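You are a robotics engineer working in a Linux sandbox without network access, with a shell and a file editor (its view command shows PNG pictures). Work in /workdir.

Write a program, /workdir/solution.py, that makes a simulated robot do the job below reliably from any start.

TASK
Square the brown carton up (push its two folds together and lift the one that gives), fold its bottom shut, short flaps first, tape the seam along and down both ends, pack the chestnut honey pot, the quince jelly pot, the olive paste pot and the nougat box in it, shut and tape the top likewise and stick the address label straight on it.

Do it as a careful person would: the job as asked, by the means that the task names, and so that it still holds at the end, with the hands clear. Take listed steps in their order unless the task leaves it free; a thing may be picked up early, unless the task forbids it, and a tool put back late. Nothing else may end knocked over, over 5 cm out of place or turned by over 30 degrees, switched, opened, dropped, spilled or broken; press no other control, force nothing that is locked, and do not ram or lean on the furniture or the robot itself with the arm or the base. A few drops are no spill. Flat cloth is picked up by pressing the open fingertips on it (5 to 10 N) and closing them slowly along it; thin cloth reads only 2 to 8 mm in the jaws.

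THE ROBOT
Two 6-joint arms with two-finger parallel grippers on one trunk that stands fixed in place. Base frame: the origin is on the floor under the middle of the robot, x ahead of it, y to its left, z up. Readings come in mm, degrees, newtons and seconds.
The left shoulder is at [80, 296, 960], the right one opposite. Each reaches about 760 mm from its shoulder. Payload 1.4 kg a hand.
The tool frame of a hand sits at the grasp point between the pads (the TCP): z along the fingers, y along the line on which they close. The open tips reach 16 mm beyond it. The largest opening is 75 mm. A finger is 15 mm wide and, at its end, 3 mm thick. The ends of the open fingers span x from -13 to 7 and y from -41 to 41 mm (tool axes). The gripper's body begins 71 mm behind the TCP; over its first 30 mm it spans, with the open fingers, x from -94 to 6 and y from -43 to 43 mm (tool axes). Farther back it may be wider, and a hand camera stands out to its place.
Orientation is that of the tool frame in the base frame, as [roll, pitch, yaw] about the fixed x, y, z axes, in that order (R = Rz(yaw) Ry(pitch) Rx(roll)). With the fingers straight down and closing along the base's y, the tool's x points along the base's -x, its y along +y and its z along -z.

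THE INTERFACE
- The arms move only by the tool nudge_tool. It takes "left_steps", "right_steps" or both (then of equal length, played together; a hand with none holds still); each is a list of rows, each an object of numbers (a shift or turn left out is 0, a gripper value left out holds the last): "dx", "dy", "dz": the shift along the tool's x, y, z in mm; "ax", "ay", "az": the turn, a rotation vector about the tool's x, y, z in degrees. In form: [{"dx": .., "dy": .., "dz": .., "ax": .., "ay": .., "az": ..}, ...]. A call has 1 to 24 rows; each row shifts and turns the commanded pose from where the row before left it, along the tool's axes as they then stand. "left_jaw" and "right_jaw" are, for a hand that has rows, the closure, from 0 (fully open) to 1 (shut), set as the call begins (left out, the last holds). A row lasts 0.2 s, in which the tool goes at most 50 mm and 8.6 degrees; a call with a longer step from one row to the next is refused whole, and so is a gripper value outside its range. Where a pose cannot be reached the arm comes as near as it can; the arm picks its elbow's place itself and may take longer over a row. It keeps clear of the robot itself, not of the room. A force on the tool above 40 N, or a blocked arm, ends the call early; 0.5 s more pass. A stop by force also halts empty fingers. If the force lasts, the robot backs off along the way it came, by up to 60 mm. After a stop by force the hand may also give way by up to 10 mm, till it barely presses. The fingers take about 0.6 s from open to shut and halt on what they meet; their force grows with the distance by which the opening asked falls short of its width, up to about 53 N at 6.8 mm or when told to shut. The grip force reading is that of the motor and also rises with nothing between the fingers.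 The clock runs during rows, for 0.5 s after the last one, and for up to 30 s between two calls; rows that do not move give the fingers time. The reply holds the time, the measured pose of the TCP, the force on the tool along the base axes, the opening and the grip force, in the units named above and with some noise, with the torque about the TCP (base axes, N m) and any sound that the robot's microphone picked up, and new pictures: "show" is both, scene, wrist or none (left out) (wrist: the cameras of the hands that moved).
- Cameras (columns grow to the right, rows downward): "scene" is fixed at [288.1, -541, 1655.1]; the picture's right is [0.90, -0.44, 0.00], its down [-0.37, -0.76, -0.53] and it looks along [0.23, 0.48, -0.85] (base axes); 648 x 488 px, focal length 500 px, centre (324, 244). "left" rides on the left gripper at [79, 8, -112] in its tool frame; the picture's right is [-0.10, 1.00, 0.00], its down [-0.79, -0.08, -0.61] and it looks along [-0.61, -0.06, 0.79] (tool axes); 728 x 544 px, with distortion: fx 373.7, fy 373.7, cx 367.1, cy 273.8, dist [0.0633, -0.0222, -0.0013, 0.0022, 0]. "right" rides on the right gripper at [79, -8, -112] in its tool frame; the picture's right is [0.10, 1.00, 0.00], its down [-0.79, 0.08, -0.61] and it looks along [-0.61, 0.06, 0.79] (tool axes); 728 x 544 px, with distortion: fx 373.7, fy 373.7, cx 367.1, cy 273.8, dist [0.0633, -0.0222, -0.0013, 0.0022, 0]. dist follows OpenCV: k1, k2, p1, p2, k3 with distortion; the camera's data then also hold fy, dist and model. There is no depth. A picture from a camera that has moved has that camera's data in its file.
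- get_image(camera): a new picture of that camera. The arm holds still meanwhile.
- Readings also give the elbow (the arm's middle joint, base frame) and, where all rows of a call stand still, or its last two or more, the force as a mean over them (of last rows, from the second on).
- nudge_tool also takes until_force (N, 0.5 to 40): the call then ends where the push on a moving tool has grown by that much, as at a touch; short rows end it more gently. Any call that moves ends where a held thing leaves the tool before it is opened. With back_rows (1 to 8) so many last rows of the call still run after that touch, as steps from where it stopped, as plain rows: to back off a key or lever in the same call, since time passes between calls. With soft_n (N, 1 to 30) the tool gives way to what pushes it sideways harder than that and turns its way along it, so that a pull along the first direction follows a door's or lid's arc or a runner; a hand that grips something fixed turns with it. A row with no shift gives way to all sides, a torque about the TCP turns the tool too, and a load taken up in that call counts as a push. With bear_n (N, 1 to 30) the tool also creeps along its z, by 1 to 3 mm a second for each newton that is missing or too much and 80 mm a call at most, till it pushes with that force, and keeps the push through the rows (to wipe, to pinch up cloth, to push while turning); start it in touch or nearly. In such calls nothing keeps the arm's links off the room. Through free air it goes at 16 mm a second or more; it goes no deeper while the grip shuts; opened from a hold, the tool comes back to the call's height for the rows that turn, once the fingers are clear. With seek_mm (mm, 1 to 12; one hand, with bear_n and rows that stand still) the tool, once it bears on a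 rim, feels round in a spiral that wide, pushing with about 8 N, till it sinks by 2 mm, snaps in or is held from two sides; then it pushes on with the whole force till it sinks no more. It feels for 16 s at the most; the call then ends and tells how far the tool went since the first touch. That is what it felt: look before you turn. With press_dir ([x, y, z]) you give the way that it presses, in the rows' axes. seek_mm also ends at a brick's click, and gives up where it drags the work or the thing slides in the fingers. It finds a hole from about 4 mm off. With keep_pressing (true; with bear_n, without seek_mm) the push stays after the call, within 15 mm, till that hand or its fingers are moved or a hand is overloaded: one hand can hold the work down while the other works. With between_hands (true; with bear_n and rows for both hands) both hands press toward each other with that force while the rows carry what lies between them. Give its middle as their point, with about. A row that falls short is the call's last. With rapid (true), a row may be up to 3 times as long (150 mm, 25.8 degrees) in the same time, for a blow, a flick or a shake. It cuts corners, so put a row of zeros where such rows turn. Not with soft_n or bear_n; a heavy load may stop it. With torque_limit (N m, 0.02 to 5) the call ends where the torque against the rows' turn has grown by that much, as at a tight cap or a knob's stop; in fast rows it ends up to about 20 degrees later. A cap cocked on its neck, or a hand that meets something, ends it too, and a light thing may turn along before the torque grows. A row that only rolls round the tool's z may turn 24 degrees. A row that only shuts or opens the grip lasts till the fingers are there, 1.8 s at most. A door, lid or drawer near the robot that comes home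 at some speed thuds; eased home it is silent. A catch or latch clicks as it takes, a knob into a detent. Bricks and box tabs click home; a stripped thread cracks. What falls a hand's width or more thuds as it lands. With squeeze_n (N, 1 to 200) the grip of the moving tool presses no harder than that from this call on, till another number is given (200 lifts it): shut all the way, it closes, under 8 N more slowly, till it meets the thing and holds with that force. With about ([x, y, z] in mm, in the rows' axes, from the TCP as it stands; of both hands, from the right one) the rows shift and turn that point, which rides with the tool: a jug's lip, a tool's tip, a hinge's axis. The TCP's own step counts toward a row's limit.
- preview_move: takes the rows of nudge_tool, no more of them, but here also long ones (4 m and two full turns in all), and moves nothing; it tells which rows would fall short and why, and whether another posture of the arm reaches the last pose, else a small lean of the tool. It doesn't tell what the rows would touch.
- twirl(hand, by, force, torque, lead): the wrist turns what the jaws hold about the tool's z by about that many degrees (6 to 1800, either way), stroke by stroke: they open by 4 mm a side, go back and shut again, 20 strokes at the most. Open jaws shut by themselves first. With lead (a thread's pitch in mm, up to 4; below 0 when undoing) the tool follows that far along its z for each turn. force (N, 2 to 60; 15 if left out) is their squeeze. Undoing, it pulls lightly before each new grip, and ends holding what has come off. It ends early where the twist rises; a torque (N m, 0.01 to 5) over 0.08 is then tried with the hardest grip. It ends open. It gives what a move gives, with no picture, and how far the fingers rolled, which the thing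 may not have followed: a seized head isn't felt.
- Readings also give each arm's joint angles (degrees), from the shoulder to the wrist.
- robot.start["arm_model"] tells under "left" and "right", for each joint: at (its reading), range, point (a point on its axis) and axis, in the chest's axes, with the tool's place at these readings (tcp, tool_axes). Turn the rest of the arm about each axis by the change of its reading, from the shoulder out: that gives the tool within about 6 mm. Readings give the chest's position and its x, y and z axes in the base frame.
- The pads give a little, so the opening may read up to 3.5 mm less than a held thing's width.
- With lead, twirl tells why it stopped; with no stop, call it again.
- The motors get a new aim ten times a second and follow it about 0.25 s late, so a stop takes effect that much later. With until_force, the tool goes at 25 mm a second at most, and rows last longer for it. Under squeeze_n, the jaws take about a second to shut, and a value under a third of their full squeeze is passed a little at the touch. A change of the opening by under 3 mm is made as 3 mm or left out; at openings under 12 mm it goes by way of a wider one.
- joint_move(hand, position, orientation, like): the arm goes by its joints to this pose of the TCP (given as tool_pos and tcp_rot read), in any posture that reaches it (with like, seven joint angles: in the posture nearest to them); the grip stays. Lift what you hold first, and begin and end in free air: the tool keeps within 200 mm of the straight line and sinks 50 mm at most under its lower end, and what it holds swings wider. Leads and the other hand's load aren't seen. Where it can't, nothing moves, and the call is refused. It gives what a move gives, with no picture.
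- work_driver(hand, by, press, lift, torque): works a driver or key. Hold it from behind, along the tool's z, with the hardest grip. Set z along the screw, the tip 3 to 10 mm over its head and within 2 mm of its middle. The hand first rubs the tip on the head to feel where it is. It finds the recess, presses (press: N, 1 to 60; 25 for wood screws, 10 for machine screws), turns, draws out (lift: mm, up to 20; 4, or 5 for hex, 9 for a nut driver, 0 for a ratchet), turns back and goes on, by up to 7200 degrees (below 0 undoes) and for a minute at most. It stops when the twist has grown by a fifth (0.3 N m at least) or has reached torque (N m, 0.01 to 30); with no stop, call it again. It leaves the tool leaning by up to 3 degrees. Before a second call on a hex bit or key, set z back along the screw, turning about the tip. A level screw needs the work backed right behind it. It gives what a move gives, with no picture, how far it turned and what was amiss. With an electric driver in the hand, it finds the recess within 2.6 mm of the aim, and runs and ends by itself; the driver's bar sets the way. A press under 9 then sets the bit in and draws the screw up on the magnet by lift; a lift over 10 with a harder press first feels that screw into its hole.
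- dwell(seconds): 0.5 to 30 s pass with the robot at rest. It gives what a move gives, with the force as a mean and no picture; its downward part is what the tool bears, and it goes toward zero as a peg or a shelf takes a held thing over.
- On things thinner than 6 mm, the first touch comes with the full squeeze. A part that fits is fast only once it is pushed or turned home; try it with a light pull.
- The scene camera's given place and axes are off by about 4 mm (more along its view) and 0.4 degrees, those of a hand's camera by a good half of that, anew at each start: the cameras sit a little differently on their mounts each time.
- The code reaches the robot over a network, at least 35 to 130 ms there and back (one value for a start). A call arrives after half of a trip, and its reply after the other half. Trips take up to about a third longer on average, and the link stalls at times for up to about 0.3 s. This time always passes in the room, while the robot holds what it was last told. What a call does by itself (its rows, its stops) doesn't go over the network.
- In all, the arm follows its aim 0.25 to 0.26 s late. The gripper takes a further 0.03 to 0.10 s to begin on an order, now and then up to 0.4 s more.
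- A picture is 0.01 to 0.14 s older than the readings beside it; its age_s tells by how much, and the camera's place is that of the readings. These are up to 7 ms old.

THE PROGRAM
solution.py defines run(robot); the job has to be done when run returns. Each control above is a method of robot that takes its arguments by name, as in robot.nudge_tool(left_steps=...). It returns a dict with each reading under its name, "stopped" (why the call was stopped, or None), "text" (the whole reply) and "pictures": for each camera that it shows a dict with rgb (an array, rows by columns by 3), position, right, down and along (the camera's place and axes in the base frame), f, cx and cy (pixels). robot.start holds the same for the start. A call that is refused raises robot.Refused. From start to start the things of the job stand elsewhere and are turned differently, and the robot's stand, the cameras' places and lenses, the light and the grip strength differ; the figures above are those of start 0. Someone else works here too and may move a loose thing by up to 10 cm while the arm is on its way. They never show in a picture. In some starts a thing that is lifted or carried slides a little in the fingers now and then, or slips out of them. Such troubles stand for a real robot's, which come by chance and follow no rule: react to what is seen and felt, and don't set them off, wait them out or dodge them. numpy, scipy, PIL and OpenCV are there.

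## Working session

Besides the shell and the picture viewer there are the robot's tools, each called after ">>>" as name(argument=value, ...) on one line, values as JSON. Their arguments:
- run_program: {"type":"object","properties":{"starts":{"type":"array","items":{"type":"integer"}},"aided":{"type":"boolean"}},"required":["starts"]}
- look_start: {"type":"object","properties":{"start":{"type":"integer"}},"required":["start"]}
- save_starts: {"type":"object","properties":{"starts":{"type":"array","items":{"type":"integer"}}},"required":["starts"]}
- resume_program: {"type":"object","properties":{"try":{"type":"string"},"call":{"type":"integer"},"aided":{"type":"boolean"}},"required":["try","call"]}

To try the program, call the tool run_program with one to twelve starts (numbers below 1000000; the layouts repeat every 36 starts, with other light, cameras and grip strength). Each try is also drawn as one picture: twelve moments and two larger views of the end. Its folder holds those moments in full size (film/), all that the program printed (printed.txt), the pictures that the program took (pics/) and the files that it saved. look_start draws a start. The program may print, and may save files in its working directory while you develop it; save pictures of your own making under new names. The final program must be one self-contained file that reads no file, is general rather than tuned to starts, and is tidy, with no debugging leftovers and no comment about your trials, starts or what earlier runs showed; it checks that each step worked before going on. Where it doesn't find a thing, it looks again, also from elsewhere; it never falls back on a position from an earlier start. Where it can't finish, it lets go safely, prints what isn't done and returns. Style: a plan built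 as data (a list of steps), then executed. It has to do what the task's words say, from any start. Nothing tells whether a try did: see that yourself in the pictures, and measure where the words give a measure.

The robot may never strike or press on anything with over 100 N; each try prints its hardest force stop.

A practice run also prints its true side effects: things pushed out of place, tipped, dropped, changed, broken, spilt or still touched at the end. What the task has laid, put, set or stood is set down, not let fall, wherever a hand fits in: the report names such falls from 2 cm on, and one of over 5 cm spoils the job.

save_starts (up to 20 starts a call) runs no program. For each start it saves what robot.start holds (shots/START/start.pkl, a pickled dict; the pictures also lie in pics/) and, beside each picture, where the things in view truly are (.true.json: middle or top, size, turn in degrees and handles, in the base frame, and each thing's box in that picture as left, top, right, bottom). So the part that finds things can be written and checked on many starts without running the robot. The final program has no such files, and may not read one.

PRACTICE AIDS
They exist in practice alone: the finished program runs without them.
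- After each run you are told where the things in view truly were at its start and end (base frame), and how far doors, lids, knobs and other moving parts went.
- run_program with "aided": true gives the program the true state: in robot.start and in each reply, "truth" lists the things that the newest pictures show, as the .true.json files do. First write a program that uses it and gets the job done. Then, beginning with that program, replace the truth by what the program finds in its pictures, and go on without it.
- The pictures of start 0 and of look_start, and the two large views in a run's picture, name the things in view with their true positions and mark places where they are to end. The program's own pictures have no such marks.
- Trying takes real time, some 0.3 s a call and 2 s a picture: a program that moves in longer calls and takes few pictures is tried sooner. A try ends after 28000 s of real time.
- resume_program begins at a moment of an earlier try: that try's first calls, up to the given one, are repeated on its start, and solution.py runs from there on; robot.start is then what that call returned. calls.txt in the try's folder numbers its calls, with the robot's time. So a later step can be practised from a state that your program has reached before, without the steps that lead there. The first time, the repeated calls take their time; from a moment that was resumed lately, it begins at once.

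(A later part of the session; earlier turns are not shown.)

```bash
cd /workdir && for s in 0 13 17; do echo "--- $s"; grep -v '^gone\|^tip\|pot \[\|grasp' runs/081_start$s/log.txt | cut -c1-200 | tail -n +7; done; sed -n 180,196p runs/081_start5/calls.txt | cut -c1-260
```

```text
--- 0
>> 2 square the carton up 88s
right [33.6  9.2 22.2] [421.2  34.4 793. ] [ 78.7 -21.3 -57.9] [ 44.1  39.1 -80.8]
slide [436.9 -73.7  16.7] [485.3 -86.9 -22.7] 26
   [lifted] #69 fB0 lB0 rB-0 C[441,-71,722] y-73 t0 !quince jelly[416,142,818] y-2 t0 lw2 fT0 lT0
off [-1.6 -0.2 -0.4 -0.1  0.4  0. ]
   [down] #75 bB0 rB-0 C[441,-71,722] y-73 t0 !quince jelly[375,480,753] y40 t0 bT0 rT-0
left [17.9 23.6  4.4] [393.4 -56.  747.4] [  7.7   0.6 -99.7] [  7.7   0.6 -99.7]
right [29.3 20.4  0.1] [ 536.5 -273.8  747. ] [  -0.    -0.1 -100. ] [  -0.    -0.1 -100. ]
right [33.2  9.2 22.4] [441.1  42.  780.7] [ 76.2 -28.8 -58. ] [ 44.1  39.1 -80.8]
slide [489.4 -91.8 -28.3] [489.4 -91.8 -28.3] 18
   [pinned] #122 bB0 fB-0 lB0 lw2 bT0 fT0 lT0
       l p[371.5 -59.2 737.1] lag[-34.6  21.6 -34.8] [ 3.5 11.  -0.6] F[-4.7  4.8 26.2] w0.0 q[ 59  48 107  -5 105 -63]
       r p[ 383. -158.  915.] lag[ 1.8 -0.9  4.7] [-0.6 -0.2  0.6] F[ 0.7  0.  -2.4] w0.0 q[ 37  34  82  76 104 -47]
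pin at [-115.9  -28.2    5.4]
   [raised] #137 bB-0 fB0 lB0 rB0 lw2 bT-0 fT1 lT-0
       l p[374.6 -60.7 737.4] lag[-37.7  23.1 -35.2] [ 4.4 11.6 -0.8] F[ 0.7  0.3 18.5] w0.0 q[ 58  49 107  -7 105 -63]
       r p[ 383.  -101.6  879.9] lag[ 1.6  2.1 -2.5] [-0.2 -0.1 -0.5] F[-4.6 -0.7  0.3] w0.0 q[ 12  26 112  32  50  52]
   #145 fit [464.3 -59.5 -23.2] o3 B[  0 -12   1   0] T[0 1 0 0] q0.97/150
RETRY the carton has stayed flat
right [33.7  9.2 22.2] [400.7   8.6 836.6] [ 79.1 -19.7 -58. ] [ 44.2  39.1 -80.8]
slide [464.3 -59.5 -23.2] [477.2 -86.1 -21.5] 26
left [16.7 22.5  0.9] [480.7  31.3 747. ] [  -1.5    0.4 -100. ] [  -1.5    0.4 -100. ]
right [17.7 20.4  0. ] [ 413.  -260.6  747. ] [   0.    -0.1 -100. ] [   0.    -0.1 -100. ]
   [pinned] #188 bB-0 fB-0 lB1 lw2 bT-0 fT1 lT-0
       l p[353.8 -72.8 733. ] lag[-29.6  13.2 -32.7] [ 1.2 10.9 -0.3] F[-7.1  3.5 29.1] w0.0 q[ 63  52 100   3 111 -53]
       r p[ 379.8 -170.2  915.8] lag[-1.8 -3.3  1.5] [-0.8 -0.5 -0.1] F[ 2.4  2.1 -0.7] w0.0 q[ 38  25  95  68 107 -63]
pin at [-120.6  -24.4    1.2]
   [raised] #203 bB-0 fB-0 lB1 lw2 bT-1 fT1 lT-1
       l p[357.6 -74.2 734.6] lag[-33.4  14.6 -34.3] [ 1.9 11.7 -1. ] F[-4.   2.1 27.9] w0.0 q[ 63  52 100   2 111 -53]
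       r p[ 366.6 -116.2  880.7] lag[ 3.7  0.6 -2.1] [-0.3 -0.4 -0.3] F[-2.9 -1.   0.2] w0.0 q[ 10  19 120  26  50  42]
   #211 fit [449.7 -70.  -16.5] o4 B[  0 -10   2   0] T[1 0 1 0] q0.99/149
RETRY the carton has stayed flat
right [33.6  9.2 22.1] [393.    6.2 837.9] [ 79.5 -18.2 -57.9] [ 44.   39.1 -80.9]
slide [449.7 -70.  -16.5] [471.7 -86.1 -20.4] 26
left [25.3 24.8  1.4] [449.3  10.3 747.1] [   1.2   -2.1 -100. ] [   1.2   -2.1 -100. ]
right [49.7 20.4  0. ] [ 378.1 -277.1  747. ] [  -0.    0. -100.] [  -0.    0. -100.]
   [pinned] #254 bB-0 fB-0 lB1 C[490,-94,722] y-110 t0 lw2 bT-1 fT1 lT-0
       l p[357.  -74.9 733.6] lag[-28.4  14.6 -32.1] [ 1.4 10.3 -0.3] F[-7.1  2.3 29. ] w0.0 q[ 62  52  99   4 110 -53]
       r p[ 401.6 -167.8  914.5] lag[-0.4 -1.4  2.2] [-0.6 -0.3  0.7] F[-0.3 -0.6 -2.1] w0.0 q[ 33  40  72  82 104 -41]
pin at [-119.4  -21.5    1.9]
   [raised] #270 bB-0 fB-0 lB1 C[496,-90,722] y-108 t0 lw2 bT-1 fT1 lT-1
       l p[361.9 -76.3 736.1] lag[-33.3  16.1 -34.6] [ 1.8 11.3 -0.9] F[-3.9  2.6 27.2] w0.0 q[ 62  52  98   4 111 -52]
       r p[ 369.3 -116.9  878.9] lag[ 3.   1.  -1.6] [-0.4 -0.3 -0.6] F[-3.2 -0.4  0. ] w0.0 q[ 11  18 122  23  51  40]
   #278 fit [455.1 -70.5 -16.1] o3 B[  0 -10   3  -1] T[1 1 1 0] q0.97/148
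RETRY the carton has stayed flat
2 square the carton up: Trouble('the carton has stayed flat') @attempt/square_up
   [fail] #283 bB-0 rB0 C[465,-69,722] y-106 t0 bT-1 rT1
--- 13
>> 2 square the carton up 84s
right [36.7  9.1 21.6] [376.5 -61.7 846.7] [ 79.7 -13.1 -58.9] [ 45.3  39.3 -80. ]
slide [ 402.  -227.8  -11.6] [ 461.4 -144.8  -17.5] 35
   [lifted] #68 fB0 lB0 C[400,-224,722] y-101 t0 !chestnut hon[364,-4,819] y-16 t0 lw2 bT0 lT0 rT-0
off [-1.5 -1.   0.9  0.1  0.4 -0.1]
   [down] #74 bB0 rB-0 C[400,-224,722] y-101 t0 !chestnut hon[425,323,753] y55 t0 bT0 fT0 rT-0
   [lifted] #87 lB0 rB-0 C[400,-224,722] y-101 t0 !quince jelly[386,81,818] y166 t0 lw2 bT0 rT-0
off [-2.1 -1.2 -1.4 -0.   0.5 -0.2]
   [down] #93 bB0 rB-0 C[400,-224,722] y-101 t0 !quince jelly[343,263,753] y109 t1 bT0 fT0 rT-0
left [15.  21.9 20.4] [ 379.8 -203.9  746.8] [ 12.6 -32.4 -93.8] [ 12.6 -32.4 -93.8]
right [52.4 20.4  0. ] [ 334.1 -392.5  747. ] [  -0.   -0. -100.] [  -0.   -0. -100.]
   [pinned] #135 bB0 fB-0 lB1 rB0 C[465,-137,722] y-108 t0 lw2 bT0 fT0 lT0 rT0
       l p[ 340.3 -123.2  731.8] lag[-25.9  10.  -33.5] [ 0.3 10.6 -0. ] F[-6.4  3.3 29.1] w0.0 q[ 66  60  82  16 113 -47]
       r p[ 376.  -220.7  909.1] lag[-0.9 -3.2  2.6] [-0.5 -0.4 -0.4] F[3.7 1.3 0.2] w0.0 q[ 30  20 103  64 107 -64]
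pin at [-119.8  -21.8    0. ]
   [raised] #150 bB-1 fB-0 lB1 rB1 C[466,-137,722] y-108 t0 lw2 fT0 lT0
       l p[ 341.3 -123.2  732.3] lag[-26.9  10.  -34. ] [ 0.8 10.9 -0.6] F[-6.2  1.3 28.8] w0.0 q[ 66  60  82  16 113 -47]
       r p[ 354.8 -169.2  879.3] lag[3.4 1.6 0.5] [ 0.3 -0.2 -0.5] F[-3.2  0.2 -0.1] w0.0 q[  2  18 119  39  52  26]
   #160 fit [ 440.7 -128.   -17.4] o2 B[  0 -11   1   0] T[1 1 1 1] q0.96/231
RETRY the carton has stayed flat
right [33.1  9.1 21.2] [378.7 -67.4 838.6] [ 80.  -10.6 -59.1] [ 45.6  39.4 -79.8]
slide [ 440.7 -128.   -17.4] [ 464.6 -152.8  -15.9] 35
left [32.3 25.8 13.6] [431.3 -41.3 747.9] [ 18.9 -14.1 -97.2] [ 18.9 -14.1 -97.2]
right [49.2 20.4  0. ] [ 381.2 -294.5  747. ] [   0.    0. -100.] [   0.    0. -100.]
   [pinned] #203 bB-1 fB-0 lB1 rB1 C[462,-145,722] y-105 t0 lw2 bT0 rT-0
       l p[ 330.2 -137.6  731.3] lag[-23.1   7.1 -36.7] [-0.6 10.6  0.3] F[-6.2  1.6 30.6] w0.0 q[ 68  63  73  24 114 -42]
       r p[ 407.1 -308.9  910.9] lag[-1.3  2.3  3. ] [ 0.5 -0.   0.5] F[ 0.4 -0.2 -1.3] w0.0 q[-14  35  82  78  77  49]
pin at [-125.   -23.9   -0.7]
   [raised] #219 bB-0 fB-0 lB1 rB0 C[467,-142,722] y-103 t0 lw2 fT0 lT-0
       l p[ 334.1 -139.2  732.4] lag[-27.1   8.7 -37.8] [-0.1 11.3 -0.4] F[-4.3  3.5 27.7] w0.0 q[ 68  64  73  24 115 -42]
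       r p[ 353.  -175.9  878.6] lag[ 2.9 -2.1 -1.2] [-0.3 -0.  -0.5] F[-1.6 -0.3  0.7] w0.0 q[  0  15 124  32  49  20]
   #234 fit [ 464.1 -149.3  -15.4] o58 B[  0 -15   1   0] T[1 1 1 1] q0.39/129
RETRY the carton is not to be seen as it should be
right [32.9  9.1 21.2] [377.2 -66.2 841.3] [ 80.2 -10.1 -58.9] [ 45.4  39.3 -80. ]
slide [ 464.1 -149.3  -15.4] [ 464.1 -149.3  -15.4] 4
right [32.5  9.2 21.1] [378.1 -69.3 844.6] [ 80.3 -10.4 -58.6] [ 45.   39.3 -80.2]
slide [ 440.9 -132.   -12.3] [ 465.6 -150.4  -15.4] 34
left [21.8 24.3 12.3] [445.4 -63.1 747.1] [ 11.4 -18.  -97.7] [ 11.4 -18.  -97.7]
right [44.5 20.4  0. ] [ 410.3 -383.9  747. ] [   0.    0. -100.] [   0.    0. -100.]
   [pinned] #280 bB-0 fB-0 lB1 rB0 C[458,-145,722] y-105 t0 lw2 fT0 lT-0
       l p[ 330.7 -137.9  730.7] lag[-21.2  10.1 -35.8] [-0.1 10.1  0.5] F[-8.7  2.5 31.9] w0.0 q[ 68  63  74  23 114 -42]
       r p[ 395.8 -234.   909.6] lag[-1.1 -6.3  6.1] [-0.3  0.1  0.7] F[ 0.1  0.3 -1.4] w0.0 q[ 22  33  85  75 103 -42]
pin at [-120.8  -21.1   -1.2]
   [raised] #296 bB-1 fB-0 lB1 rB0 C[461,-143,722] y-104 t0 lw2 fT1 lT-0
       l p[ 333.  -138.5  730.7] lag[-23.5  10.7 -35.8] [ 0.4 10.8 -0.2] F[-6.5  1.5 30.2] w0.0 q[ 68  63  74  23 115 -41]
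       r p[ 348.3 -179.7  881.8] lag[ 2.9 -1.6 -2.7] [-0.3 -0.1 -0.5] F[-2.2 -0.3  0.5] w0.0 q[ -1  14 126  32  48  19]
   #307 fit [ 434.3 -131.6  -13.1] o2 B[  0 -11   2   1] T[1 1 1 2] q0.96/216
RETRY the carton has stayed flat
2 square the carton up: Trouble('the carton has stayed flat') @attempt/square_up
   [fail] #312 bB-1 fB-0 lB0 rB0 C[432,-126,722] y-103 t0 lw2 bT-0 rT0
--- 17
>> 2 square the carton up 84s
right [33.2  9.1 21.1] [390.3  -3.1 835.9] [ 80.2  -9.6 -59. ] [ 45.4  39.3 -79.9]
slide [ 464.7 -123.1    5.2] [476.9 -89.  -15.1] 37
   [lifted] #76 bB0 fB0 lB0 rB-0 C[471,-125,722] y-85 t0 !chestnut hon[343,120,819] y89 t0 lw2
off [ 0.5  0.3 -0.5 -0.1 -0.1 -0.4]
   [down] #82 bB0 fB0 lB0 rB-0 C[471,-125,722] y-85 t0 !chestnut hon[428,374,753] y175 t1 bT0 rT-0
   [lifted] #95 bB0 fB0 lB0 rB-0 C[471,-125,722] y-85 t0 !quince jelly[352,49,819] y109 t0 lw2 fT0 lT0
off [-0.6  0.1 -0.1 -0.1  0.4 -0.3]
   [down] #101 bB0 lB0 rB-0 C[471,-125,722] y-85 t0 !quince jelly[432,237,753] y140 t0 lw2 lT0 rT-0
   [lifted] #114 bB0 fB0 lB0 rB-0 C[471,-125,722] y-85 t0 lw2 !olive paste [435,49,819] y92 t0 fT0 lT0
off [-0.1  0.5 -0.2 -0.3  0.4 -0.3]
   [down] #120 bB0 rB-0 C[471,-125,722] y-85 t0 lw2 !olive paste [508,300,754] y129 t1 bT0 lT0 rT-0
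left [15.6 23.2  2.8] [421.6 -74.9 747.3] [ -4.2  -2.5 -99.9] [ -4.2  -2.5 -99.9]
right [17.7 20.4  0. ] [ 483.6 -304.8  747. ] [   0.    0. -100.] [   0.    0. -100.]
right [34.3  9.2 21.9] [398.2   0.4 842.5] [ 79.2 -18.8 -58.1] [ 44.3  39.1 -80.7]
slide [476.9 -90.2 -21. ] [476.9 -90.2 -21. ] 19
   [pinned] #167 bB0 fB-0 lB1 C[487,-96,722] y-112 t0 lw2 bT0 fT0 lT0
       l p[351.1 -69.5 732.2] lag[-27.7  13.  -31.3] [ 1.3 10.2 -0.2] F[-8.7  3.8 30.6] w0.0 q[ 64  50 102   3 110 -52]
       r p[ 395.3 -167.9  909.7] lag[-0.  -1.6  3. ] [-0.1 -0.1  0.7] F[ 0.6  0.1 -1.6] w0.0 q[ 32  41  73  80 105 -45]
pin at [-121.5  -25.8    0.5]
   [raised] #182 bB-1 fB-0 lB1 C[489,-95,722] y-112 t0 lw2 bT0 fT0 lT0
       l p[353.1 -70.  732.8] lag[-29.7  13.6 -31.9] [ 1.8 10.5 -0.7] F[-7.3  3.5 27.2] w0.0 q[ 64  50 102   3 110 -52]
       r p[ 368.6 -114.1  879.1] lag[ 1.3  2.1 -1.4] [-0.2 -0.  -0.5] F[-3.5  0.2  0.8] w0.0 q[ 10  27 110  35  49  41]
   #190 fit [466.1 -83.4 -21.6] o3 B[  0 -12   1   0] T[1 0 0 0] q0.93/129
RETRY the carton has stayed flat
right [33.   9.1 21.1] [384.  -12.3 847.8] [ 80.2  -9.2 -59. ] [ 45.5  39.3 -79.9]
slide [466.1 -83.4 -21.6] [472.9 -90.6 -14.8] 35
left [19.1 24.6  0.1] [463.2  -1.2 747. ] [  -0.1    0.  -100. ] [  -0.1    0.  -100. ]
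right [31.6 20.4  0. ] [ 412.8 -273.9  747. ] [  -0.    0. -100.] [  -0.    0. -100.]
right [25.4  9.2 20.5] [385.4 -19.7 846.9] [ 82.3  -4.3 -56.7] [ 42.4  38.8 -81.8]
slide [480.9 -90.2  -9.7] [480.9 -90.2  -9.7] 23
   [pinned] #236 bB-1 fB-0 lB1 C[487,-94,722] y-100 t0 lw2 bT0 fT0 lT0
       l p[348.1 -90.9 730.9] lag[-23.7   4.8 -32.6] [-1.5  9.8  0.4] F[-9.9  3.2 31.7] w0.0 q[ 66  58  84  21 115 -39]
       r p[ 425.8 -187.7  912.9] lag[-1.9 -1.4  2.6] [-0.4  0.2  0.9] F[4.5 2.5 0. ] w0.0 q[ 28  42  68  80 105 -54]
pin at [-122.4  -21.8   -1.1]
   [raised] #247 bB-1 fB-0 lB1 C[487,-94,722] y-100 t0 lw2 bT0 fT0 lT0
       l p[348.4 -90.9 730.9] lag[-24.    4.8 -32.6] [-1.3  9.8  0.1] F[-9.2  2.5 30.8] w0.0 q[ 66  58  84  20 115 -39]
       r p[ 364.  -142.6  878.4] lag[ 2.   3.8 -1.3] [-0.1 -0.6 -0.8] F[-2.8 -1.3  0. ] w0.0 q[ 11   9 128  15  62  22]
   #262 fit [479.6 -90.6  -9.5] o58 B[  0 -15   1   0] T[1 0 0 0] q0.25/79
RETRY the carton is not to be seen as it should be
right [26.1  9.2 20.5] [386.   -8.3 827.4] [ 82.2  -3.8 -56.9] [ 42.7  38.8 -81.7]
slide [479.6 -90.6  -9.5] [479.6 -90.6  -9.5] 26
right [26.3  9.2 20.5] [377.5 -13.8 840.5] [ 82.   -2.8 -57.2] [ 43.1  38.9 -81.4]
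slide [473.2 -87.1  -9. ] [473.2 -87.1  -9. ] 23
   [pinned] #292 bB-1 fB-0 lB1 C[479,-90,722] y-99 t0 lw2 bT0 fT0 lT0
       l p[340.3 -87.6 731.1] lag[-24.3   2.1 -33. ] [-2.   9.8  0.4] F[-9.5  2.2 32.3] w0.0 q[ 67  57  85  22 115 -37]
       r p[ 411.4 -187.   909.6] lag[-0.8  1.9  1.3] [-0.6 -0.1  0.8] F[ 2.2  2.1 -1.1] w0.0 q[ 29  39  74  77 105 -48]
pin at [-122.7  -20.6   -0.9]
   [raised] #303 bB-1 fB-0 lB1 C[480,-90,722] y-99 t0 lw2 bT0 fT0 lT0
       l p[340.5 -87.6 731. ] lag[-24.5   2.1 -33. ] [-1.9  9.8  0.1] F[-7.8  1.8 31.8] w0.0 q[ 67  57  84  22 115 -37]
       r p[ 355.3 -139.9  879.5] lag[ 3.8  4.5 -1.9] [-0.3 -0.5 -0.7] F[-3.1 -1.1  0.8] w0.0 q[ 12   9 126  20  62  24]
   #318 fit [472.  -87.8  -9.3] o58 B[  0 -15   1   0] T[1 0 0 0] q0.44/141
RETRY the carton is not to be seen as it should be
2 square the carton up: Trouble('the carton is not to be seen as it should be') @attempt/square_up/fc/find_carton
   [fail] #323 bB-1 rB1 C[468,-86,722] y-98 t0 bT0
180 310.8 s nudge_tool
181 311.6 s nudge_tool
182 312.4 s nudge_tool
183 313.2 s nudge_tool
184 314.0 s nudge_tool
185 314.8 s nudge_tool
186 315.6 s nudge_tool
187 316.5 s nudge_tool
188 317.3 s nudge_tool
189 318.1 s nudge_tool
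190 318.9 s nudge_tool
191 324.3 s nudge_tool
192 329.7 s nudge_tool
193 331.3 s nudge_tool
194 331.4 s get_image
195 336.1 s dwell
196 341.5 s nudge_tool
```

```bash
cd /workdir && cat dev/dv.py; ls runs/081_start5 runs/081_start5/film; ls runs/081_start5/pics | tail -30 | tr '\n' ' '; diff <(sed -n '/def square_up/,/def upending/p' dev/src_ctx9/f_square.py) <(sed -n '/def square_up/,/def upending/p' src/f_square.py)
```

```text
"""development harness: checkpoints, logging"""
import sys, pickle, os, time, traceback, gzip
sys.path.insert(0,'/workdir/dev')
from main import *
import main
np.set_printoptions(precision=1,suppress=True,linewidth=220)
class Proxy:
    def __init__(s,r,n=0): s._r=r; s.n=n; s.start=r.start; s.Refused=r.Refused; s.truth={}; s.t=0; s.fresh={}
    def __getattr__(s,k):
        f=getattr(s._r,k)
        def g(**kw):
            r=f(**kw); s.n+=1; s.t=r.get('t',s.t)
            if r.get('truth'): s.fresh={t['name']:t for t in r['truth']}; s.truth.update(s.fresh)
            if r.get('stopped'): print(f'  STOP#{s.n}',r['stopped'][:110])
            for l in r.get('text','').split('\n'):
                if not l.startswith(('heard: rip','left_','right_','t:','chest','left joints','right joints','stopped','taken','force stops','stops so')) and l.strip() and 'stops so far' not in l: print(f'  #{s.n}',l[:150])
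            return r
        return g
def state(job,tag='',cams=('scene',),gun=False,names=()):
    rb=job.rig.robot; T={}; vs=[]
    for c in cams: vs.append(job.rig.picture(c)); T.update(rb.fresh)
    o=f'{tag} #{rb.n} |'
    for n,t in sorted(T.items(),key=lambda k:(k[0].split()[-2:],k[0])):
        if n=='brown carton': o+=f" C{[int(v) for v in t['centre']]} y{t['yaw']:.0f} t{t['tilt']}"
        elif 'flap' in n or 'wall' in n:
            if n.endswith(('right wall','back wall')) and 'brown carton left wall' in T: continue
            o+=' '+''.join(w[0] for w in n.split()[2:]).replace('bf','B').replace('tf','T')+f"{t['now']:.0f}"
        elif ('gun' in n and gun) or ('tape' in n and 'gun' not in n) or any(k in n for k in names): o+=f" {n[:10]}{t.get('centre')} y{t.get('yaw')} t{t.get('tilt')}"
    print(o); return vs
def rep(job,h,tag=''):
    a=job.rig[h]; e=change_between(a.tool,a.goal)
    print(f'{tag} {h[0]} p{a.tool[:3,3]} lag{e[:3]} {e[3:]} F{a.force} w{a.width} q{a.q.round().astype(int)}')
def save(job,name):
    rb=job.rig.robot; job.rig.robot=None; keep={k:job.__dict__.pop(k) for k in ('views','fit') if k in job.__dict__}
    pickle.dump((job,rb.n,rb.truth),open(f'ck_{name}.pkl','wb')); job.rig.robot=rb; job.__dict__.update(keep); print(f'== {name} call {rb.n} t{rb.t}')
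def restore(robot,run,name):
    job,n,truth=pickle.load(open(f'/workdir/runs/{run}/ck_{name}.pkl','rb')); job.rig.robot=Proxy(robot,n); job.rig.robot.truth=truth
    for k,v in Job.__new__(Job).__dict__.items(): pass
    job.__dict__.setdefault('gun',None); job.rig.__dict__.setdefault('heard',[]); c=job.carton
    if c is not None and 'tipped' not in c.__dict__: job.keep(Carton(np.r_[place(c.frame,c.folds()[:2].mean(0))[:2],yaw_of(c.frame[:3,2])],c.opened))
    return job
def begin(robot):
    rb=Proxy(robot); rb.truth={t['name']:t for t in robot.start.get('truth',[])}; return Job(rb)
def dump(obj,name):
    for v in obj.get('views',[]): v.likeness={}; v.colours=v.colours.astype(np.float16)
    pickle.dump(obj,open(name,'wb'))
    for v in obj.get('views',[]): v.colours=v.colours.astype(np.float32)
def undump(name):
    obj=pickle.load(open(name,'rb'))
    for v in obj.get('views',[]): v.colours=v.colours.astype(np.float32)
    return obj
def draw(view,parts=(),frame=None,col=(255,0,255),im=None,wire=False):
    if im is None:
        im=view.rgb[:,:,::-1].copy(); cv2.drawContours(im,cv2.findContours(view.hidden,1,1)[0],-1,(255,255,0),1)
    if wire:
        for p in parts: cv2.polylines(im,[cv2.convexHull(np.clip(view.project(p,frame)*8,-2e5,2e5).astype(np.int32))],True,col,1,shift=3)
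    elif len(parts): cv2.drawContours(im,cv2.findContours(view.outline(parts,frame),1,1)[0],-1,col,1)
    return im
def truth_things(job):
    T=job.rig.robot.truth; job.rig.things.pop('unknown',None)
    for n,t in T.items():
        if 'centre' in t and 'size' in t and 'carton' not in n and 'label' not in n.replace('label feeder','') and 'gun' not in n:
            job.rig.things[n]=[Box(flat_pose(*t['centre'][:2],t['yaw'],t['centre'][2]),t['size'])]
    print(list(job.rig.things))
def tip_pose(point,rotation): return pose(point-rotation@TIP,rotation)
def pad_pose(point,rotation,width,side): return pose(point-rotation@vec(-1,side*width/2,15),rotation)
def check(job,h,T,skip=('table','carton','other'),w=None):
    q,room=job.rig[h].reach(T); c=job.rig.clearance(h,q,skip=skip,width=w); print(h,q.round(),round(float(room)),round(float(c))); return room>0 and c>-3
def tilts(rig,n,z,spread,x=None):
    zz=unit(unit(z)+rig.random.normal(0,1,(n,3))*rig.random.uniform(0,spread,(n,1)))
    R=axes(zz,rig.random.normal(0,1,(n,3)) if x is None else np.broadcast_to(x,(n,3))+rig.random.normal(0,spread,(n,3)))
    return R,np.degrees(np.arccos(np.clip(zz@unit(z),-1,1)))
def spot_of(job):
    x,y,yaw=job.carton.spot; F=flat_pose(x,y,yaw,0)
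    return (lambda s,u,z: place(F,[u,110-s,z])),F[:3,0],F[:3,1]
def now(job,*names):
    T=job.rig.robot.truth; return [T.get('brown carton '+n,{}).get('now') for n in names]
def cs(job,tag=''):
    c=job.carton; print(f'{tag} fit {c.spot} o{c.opened:.0f} B{c.flaps[0].round().astype(int)} T{c.flaps[1].round().astype(int)} q{job.fit.quality:.2f}/{job.fit.matched}')
def sheet(job,views,name,parts=None,scale=.6,cols=3):
    ims=[cv2.resize(draw(v,job.carton.parts() if parts is None else parts,wire=True),(int(728*scale),int(544*scale)),interpolation=cv2.INTER_AREA) for v in views]
    ims+=[ims[0]*0]*(-len(ims)%min(cols,len(ims))); cv2.imwrite(name,np.vstack([np.hstack(ims[i:i+cols]) for i in range(0,len(ims),cols)]))
def why(rig,hand,ways,cost=0,skip=(),width=None,work=None,margin=0,other=None):
    q,room=rig[hand].reach(ways); ok=np.where(room.min(1)>3)[0]; print(' WHY',hand,'reach',len(ok),'of',len(q),'per pt',(room>3).sum(0))
    if not len(ok): k=room.min(1).argmax(); print('  best room',room[k],q[k,room[k].argmin()]); return
    ok=ok[:1200]; g=np.concatenate([rig.clearance(hand,q[p],skip,width,work,other) for p in np.array_split(ok,len(ok)//40+1)]); print('  clear per pt',(g>0).sum(0))
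    k=ok[g.min(1).argmax()]; m,r=rig[hand].balls(q[k],width); out=[]
    for n,bs in [('trunk',TRUNK),*rig.things.items(),('work',work or [])]:
        if n in skip: continue
        for i,b in enumerate(bs):
            d=b.distance(m)-r
            if n=='work': d[...,-20:]+=MAY_TOUCH
            j=np.unravel_index(d.argmin(),d.shape); out.append((round(float(d.min())),n,i,'pt',int(j[0]),'ball',int(j[1])))
    o=rig[LEFT if hand==RIGHT else RIGHT].balls(other); d=(norm(m[...,:,None,:]-o[0][...,None,:,:])-o[1]-r[:,None]-8); j=np.unravel_index(d.argmin(),d.shape); out.append((round(float(d.min())),'other',[int(v) for v in j]))
    print('  gaps',g[g.min(1).argmax()],'z',ways[k,0,:3,2]*100,ways[k,-1,:3,2]*100,sorted(out,key=lambda v:v[0])[:3])
_choose=Rig.choose
def _c(s,*a,**k):
    try: return _choose(s,*a,**k)
    except Trouble:
        if VERBOSE[0]: why(s,*a,**k)
        raise
Rig.choose=_c; VERBOSE=[True]
def gun_truth(job):
    t=[t for n,t in job.rig.robot.truth.items() if 'gun' in n][0]; return flat_pose(*t['centre'][:2],t['yaw'],749)@pose((141,-50.5,0))
def tq(job,h): return np.array(job.rig.reply.get(h+'_ft_torque',[0,0,0]))*10
def others(job,skip=('carton','pot','nougat','feeder','leaflet')):
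    for n,t in job.rig.robot.fresh.items():
        if not any(k in n for k in skip): print('   ',{k:v for k,v in t.items() if k not in('box',)})
def snap(job,name,target,direction,dist=260,hand=LEFT,**k):
    v=job.rig.look(hand,target,direction,dist,**k)
    if v is not None: cv2.imwrite(name,v.rgb[:,:,::-1])
    else: print('no view',name)
    return v
LOG=[]
_play=Rig.play
def _p(s,rows,*a,**k):
    r=_play(s,rows,*a,**k)
    if 0: LOG.append(dict(hand=h,aim=s[h].aim,read=s[h].read,force=s[h].force,torque=np.array(s.reply.get(h+'_ft_torque',[0,0,0])),tag=TAG[0]))
    return r
Rig.play=_p; TAG=['']
def tube(job,tag=''):
    rb=job.rig.robot; job.rig.picture('scene'); T=rb.fresh
    ax=[t['axis'] for n,t in T.items() if n.endswith('wall')]
    print(tag,f'#{rb.n}','axis',ax[:1],{n.split()[2][0]:[int(v) for v in t['centre']] for n,t in T.items() if n.endswith('wall')},[int(v) for v in T.get('brown carton',{}).get('centre',[])])
def truth_goods(job):
    for n in GOODS:
        t=job.rig.robot.truth[n]; job.rig.things[n]=[good_at(n,t['centre'][0]-4,t['centre'][1]-2,t['yaw'])]
def goods(job,tag='',cams=('scene',)):
    T={}
    for c in cams: job.rig.picture(c); T.update(job.rig.robot.fresh)
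    print(tag,*[f"{n[:3]}{[int(v) for v in t['centre']]} t{t['tilt']}" for n,t in T.items() if n in GOODS or n=='brown carton'])
def pack_views(job,views,name,**more):
    out=[dict(camera=v.camera,frame=v.frame,focal=v.focal,centre=v.centre,q=v.q,read=v.read,cast=job.rig.casts[v.camera],rgb=cv2.imencode('.jpg',v.rgb[:,:,::-1],[cv2.IMWRITE_JPEG_QUALITY,97,cv2.IMWRITE_JPEG_SAMPLING_FACTOR,cv2.IMWRITE_JPEG_SAMPLING_FACTOR_444])[1],hidden=cv2.imencode('.png',v.hidden)[1]) for v in views if v is not None]
    pickle.dump(dict(views=out,truth=job.rig.robot.truth,**more),open(name,'wb'))
def load_views(name):
    o=pickle.load(open(name,'rb')); vs=[]
    for d in o['views']:
        F=d['frame']; v=View(d['camera'],dict(rgb=cv2.imdecode(d['rgb'],1)[:,:,::-1],f=d['focal'][0],fy=d['focal'][1],cx=d['centre'][0],cy=d['centre'][1],position=F[:3,3],right=F[:3,0],down=F[:3,1],along=F[:3,2]),d['cast'])
        v.hidden=cv2.imdecode(d['hidden'],0); v.q=d['q']; v.read=d['read']; vs.append(v)
    o['views']=vs; return o
runs/081_start5:
calls.txt
ck_0.pkl
ck_1.pkl
film
film.png
log.txt
pics
printed.txt
solution.py

runs/081_start5/film:
00_0s.png
01_22s.png
02_62s.png
03_89s.png
04_111s.png
05_146s.png
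06_174s.png
07_219s.png
08_252s.png
09_299s.png
10_350s.png
11_360s.png
173_right.json 173_right.png 175_right.json 175_right.png 177_right.json 177_right.png 181_scene.json 181_scene.png 183_left.json 183_left.png 204_scene.json 204_scene.png 206_right.json 206_right.png 207_scene.json 207_scene.png 224_scene.json 224_scene.png 231_scene.json 231_scene.png 233_right.json 233_right.png 235_right.json 235_right.png 238_scene.json 238_scene.png 239_left.json 239_left.png 240_right.json 240_right.png 6,14c6
<         pin = self.pin_way(self.carton)
<         rig.travel(LEFT, pin[0], jaws={LEFT: 0}, margin=15)
<         rig.move({LEFT: pin[1]})
<         rig.settle({LEFT: pin[1]}, 1)
<         rig.shift(LEFT, 23 * self.carton.ahead, step=6)
<         rig.shift(LEFT, -14 * Z, step=3)
<         self.keep(self.carton.moved(pose(8 * self.carton.ahead)))
<         self.find_flat_carton(RIGHT)
<         HOOK(self, 'pinned')
---
>         pin = self.pin_lower_layer()
25c17
<         rig.move({RIGHT: [arc(angle, 12 * max(cos(angle), 0)) for angle in (0, 5, 10, 20, 35, 55, 75, 90, 108)]}, step=6)
---
>         rig.move({RIGHT: [arc(angle, 6 * max(cos(angle), 0)) for angle in (0, 5, 10, 20, 35, 55, 75, 90, 108)]}, step=6)
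28,30c20,23
<         rig.move({RIGHT: [arc(90, -5), arc(70, -15), arc(55, -35), shifted(arc(55, -60), 70 * Z)]}, step=10)
<         rig.move({LEFT: [pin[2], pin[1], shifted(pin[0], -30 * self.carton.ahead)]}, step=8)
<         self.keep(self.carton.changed(opened=62))
---
>         rig.move({RIGHT: [arc(90, -5), arc(70, -15), arc(55, -35), shifted(arc(55, -60), 40 * Z)]}, step=10)
>         rig.glide({LEFT: shifted(pin[-1], 6 * Z)})
>         rig.glide({LEFT: [shifted(pin[1], 5 * Z), shifted(pin[0], -25 * self.carton.ahead)]}, step=8)
>         self.keep(squared(self.carton))
32c25,28
<         self.find_carton([RIGHT], shear=14, flaps=3)
---
>         self.find_carton([RIGHT], shear=14, flaps=(3, 8, 3, 3))
>         if self.carton.opened < 35:
>             self.keep(self.carton.changed(opened=FLAT))
>             raise Trouble('the carton has stayed flat')
```

```bash
cd /workdir && ls runs | tr '\n' ' '; for r in runs/00[1-9]_* runs/01[0-4]_*; do echo "== $r $(wc -l < $r/solution.py) $(wc -l < $r/calls.txt)"; done; cat runs/080*/solution.py | head -70
```

```text
003_start0 004_start0 005_start0 006_start2 006_start27 007_start18 008_start18 009_start2 010_start5 011_start5 012_start5 013_start5 014_start5 015_start5 016_start3 017_start5 018_start5 019_start5 020_start21 020_start3 020_start5 021_start5 022_start5 023_start5 024_start5 025_start5 026_start5 027_start5 028_start5 029_start5 030_start5 031_start5 032_start5 033_start5 034_start5 035_start5 036_start5 037_start5 038_start5 039_start5 040_start5 041_start5 042_start5 043_start5 044_start5 045_start5 046_start5 047_start5 048_start5 049_start5 050_start5 051_start5 052_start5 053_start5 054_start5 055_start5 056_start5 057_start5 058_start5 059_start5 060_start5 061_start5 062_start5 063_start5 064_start5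 065_start5 066_start5 067_start5 068_start5 069_start5 070_start5 071_start5 072_start5 073_start15 073_start17 073_start24 073_start30 073_start4 073_start9 074_start9 075_start9 076_start9 077_start0 077_start13 077_start17 077_start5 078_start0 078_start13 078_start17 078_start5 079_start0 079_start13 079_start17 079_start5 080_start0 081_start0 081_start13 081_start17 081_start5 == runs/003_start0 41 40
== runs/004_start0 14 11
== runs/005_start0 10 18
== runs/006_start2 26 115
== runs/006_start27 26 115
== runs/007_start18 19 24
== runs/008_start18 16 24
== runs/009_start2 14 17
== runs/010_start5 7 26
== runs/011_start5 30 50
== runs/012_start5 22 60
== runs/013_start5 11 51
== runs/014_start5 10 77
import os; os.environ['OPENBLAS_NUM_THREADS']='1'
import sys; sys.path.insert(0,'/workdir/dev')
from runner import *
def run(robot):
    job=self=restore(robot,'079_start0','2'); rig=job.rig; count=2000
    frame, pin = flat_pose(*self.carton.spot), self.pin_way(self.carton)
    rotation, lean = self.leaning(count)
    spots = place(frame, rig.random.uniform((10, -110, 11), (45, -60, 11), (count, 3)))
    holds = np.stack([touching(spots + height * Z, Z, rotation) for height in (45, 0)], 1)
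    hold = holds[rig.choose(RIGHT, holds, lean, ['carton'], 0, [], 40, other=rig.joints(LEFT, pin[5:6]))]; print(rig.chosen)
    rig.travel(LEFT, pin[0], jaws={LEFT: 0}, margin=15); rig.travel(RIGHT, hold[0], jaws={RIGHT: 0}, margin=15)
    self.press(RIGHT, hold, 12)
    R=frame[:3,:3]; a=rig[LEFT]
    def r(tag,pic=False):
        if pic: rig.picture('scene'); rig.picture(LEFT)
        print(tag,'goal',place(inverse(frame)@a.goal,TIP)[::2],'tip',place(inverse(frame)@a.tool,TIP)[::2],'F',a.force@R,'FR',rig[RIGHT].force@R,now(job,'left bottom flap','left wall') if pic else '')
    p=shifted(pin[1],-2*Z); rig.move({LEFT:p}); rig.settle({LEFT:p},1); r('at')
    try:
        rig.shift(LEFT,8*R[:,0]); r('f')
        for k in range(5): rig.shift(LEFT,2*R[:,0]); r('f')
        for k in range(9): rig.shift(LEFT,3*Z); r('u',k%2==0)
    except Stopped as e: r('stop',True)
```

```bash
cd /workdir && cat src/d_carton.py | head -110; grep -n "GIVE\|STICK\|TIP\b\|TIP_HALF" src/a_geom.py
```

```text
# ---------------------------------------------------------------- the carton

LENGTH, WIDTH, CARD, FLAP = 220.0, 160.0, 3.5, 81.0
HINGE = (50.5, 47.0, 50.5, 47.0)
FRONT, LEFT_END, BACK, RIGHT_END = range(4)
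BOTTOM, TOP = 0, 1
FLAT = 2.0


class Carton:
    """Own axes: x to its left end, y from front wall to back wall, z to its top, from the tube's middle.

    spot: x, y and yaw on the table. Lying on its front wall, its top points the way of the yaw, and from
    there it is tipped about its long axis: by 90 it stands on its head, by 270 upright. opened is the
    angle between front wall and left end. flaps[BOTTOM or TOP][wall] is 90 when shut.
    """

    def __init__(self, spot, opened=FLAT, tipped=0.0, flaps=np.zeros((2, 4)), lift=0.0):
        self.spot, self.opened, self.tipped, self.lift = np.array(spot, float), opened, tipped, lift
        self.flaps = np.array(flaps, float)
        end = HINGE[FRONT] + (FLAP if sin(tipped) > 0 else CARD / 2)
        height = abs(cos(tipped)) * (CARD + sin(opened) * WIDTH / 2) + abs(sin(tipped)) * end
        self.frame = (flat_pose(*spot, TABLE + height + lift) @ pose(rotation=spin(1, tipped) @ axes(X, Y))
                      @ pose(-cos(opened) * WIDTH / 2 * X))
        self.ahead, self.left = spin(2, spot[2]).T[:2]

    def changed(self, **changes):
        return Carton(**{key: getattr(self, key) for key in ('spot', 'opened', 'tipped', 'flaps', 'lift')} | changes)

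    def moved(self, move):
        return self.changed(spot=np.r_[place(move, np.r_[self.spot[:2], 0])[:2], self.spot[2] + yaw_of(move[:3, 0])])

    def placed(self, middle, wall, direction):
        """The carton with its middle at a place, and a wall facing a direction."""
        here = self.frame[:3, 3] * (1, 1, 0)
        return self.moved(flat_pose(*middle, yaw_of(direction) - yaw_of(self.outward(wall)), 0) @ pose(-here))

    def opened_to(self, angle, keep):
        """The carton at another angle, with one wall left where it is."""
        was, spot = self.boxes()[keep].frame, self.spot.copy()
        spot[2] += wrap(yaw_of(was[:3, 0]) - yaw_of(self.changed(opened=angle).boxes()[keep].frame[:3, 0]))
        spot[:2] += (was - self.changed(opened=angle, spot=spot).boxes()[keep].frame)[:2, 3]
        return self.changed(opened=angle, spot=spot)

    def folded(self, end, angles):
        """The carton with the flaps of some walls at other angles."""
        flaps = self.flaps.copy()
        flaps[end, list(angles)] = list(angles.values())
        return self.changed(flaps=flaps)

    def on_flap(self, end, wall, out, along=0.0):
        """A point on a flap's outer face, so far out from its hinge and along it from the middle; and the normal."""
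        frame, outer = self.flap(end, wall).frame, -1 if end == TOP else 1
        return place(frame, [along, outer * CARD / 2, out - FLAP / 2]), outer * frame[:3, 1]

    def outward(self, wall):
        folds = self.folds()
        return self.frame[:3, :3] @ unit(np.cross(folds[(wall + 1) % 4] - folds[wall], Z))

    def wall_toward(self, direction):
        return max(range(4), key=lambda wall: self.outward(wall) @ direction)

    def folds(self):
        side = vec(-cos(self.opened), sin(self.opened), 0) * WIDTH
        front = np.array([-X, X]) * LENGTH / 2
        return np.vstack([front, front[::-1] + side]) - side / 2

    def boxes(self):
        """Four walls, four bottom flaps, four top flaps."""
        folds, walls, flaps = self.folds(), [], ([], [])
        for k in range(4):
            a, b = folds[k], folds[(k + 1) % 4]
            along = unit(b - a)
            out = np.cross(along, Z)
            middle = (a + b) / 2 + out * CARD / 2
            walls.append(Box(self.frame @ pose(middle, axes(Z, along)), (norm(b - a), CARD, 2 * HINGE[k])))
            for end, up in ((BOTTOM, -Z), (TOP, Z)):
                reach = up * cos(self.flaps[end, k]) - out * sin(self.flaps[end, k])
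                frame = pose(middle + up * HINGE[k] + reach * FLAP / 2, axes(reach, along))
                flaps[end].append(Box(self.frame @ frame, (norm(b - a) - 6, CARD, FLAP)))
        return walls + flaps[BOTTOM] + flaps[TOP]

    def balls(self, frame):
        """Balls along the tube's edges and across its walls, in the axes of a frame."""
        folds = self.folds()
        ring = np.vstack([np.linspace(a, b, 4, endpoint=False) for a, b in zip(folds, np.roll(folds, -1, 0))])
        ends = HINGE[FRONT] - 6 + FLAP * cos(self.flaps.min(1))
        middles = np.vstack([ring + z * Z for z in np.linspace(-ends[BOTTOM], ends[TOP], 5)])
        return np.c_[place(inverse(frame) @ self.frame, middles), np.full(len(middles), 14)]

    def rim(self):
        """Points a little inside the edges of walls and flaps."""
        return np.vstack([place(box.frame, [(x, 0, z) for x in (-1, 0, 1) for z in (-1, 1)] * (box.half - 4))
                          for box in self.boxes()])

    def flap(self, end, wall):
        return self.boxes()[4 + 4 * end + wall]

    def parts(self):
        return [box.corners() for box in self.boxes()]


def table_map(views, colour, z, cell=6.0):
    """A plan of the table: above 0 where the colour shows at height z, below 0 where bare table does."""
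    xs, ys = np.arange(100, 900, cell), np.arange(-800, 550, cell)
    grid = np.stack([*np.meshgrid(xs, ys, indexing='ij'), np.full((len(xs), len(ys)), z)], -1)
    score = sum(view.sample(colour, grid) - view.sample('table', grid) for view in views)
    return grid, (score / np.maximum(sum(view.sees(grid).astype(int) for view in views), 1)).astype(np.float32)
212:TIP, TIP_HALF = vec(0, 0, 14), vec(7.5, 1.5, 2)
213:GIVE, STICK = 3.28 / vec(150, 150, 150, 18, 10, 10), vec(0.1, 0.25, 0.2, 1.1, 0.6, 0.55)
278:def by_tip(point, rotation, tip=TIP):
285:    stand_off = np.abs((normal[..., None, :] @ rotation)[..., 0, :]) @ (TIP_HALF + width / 2 * Y)
```

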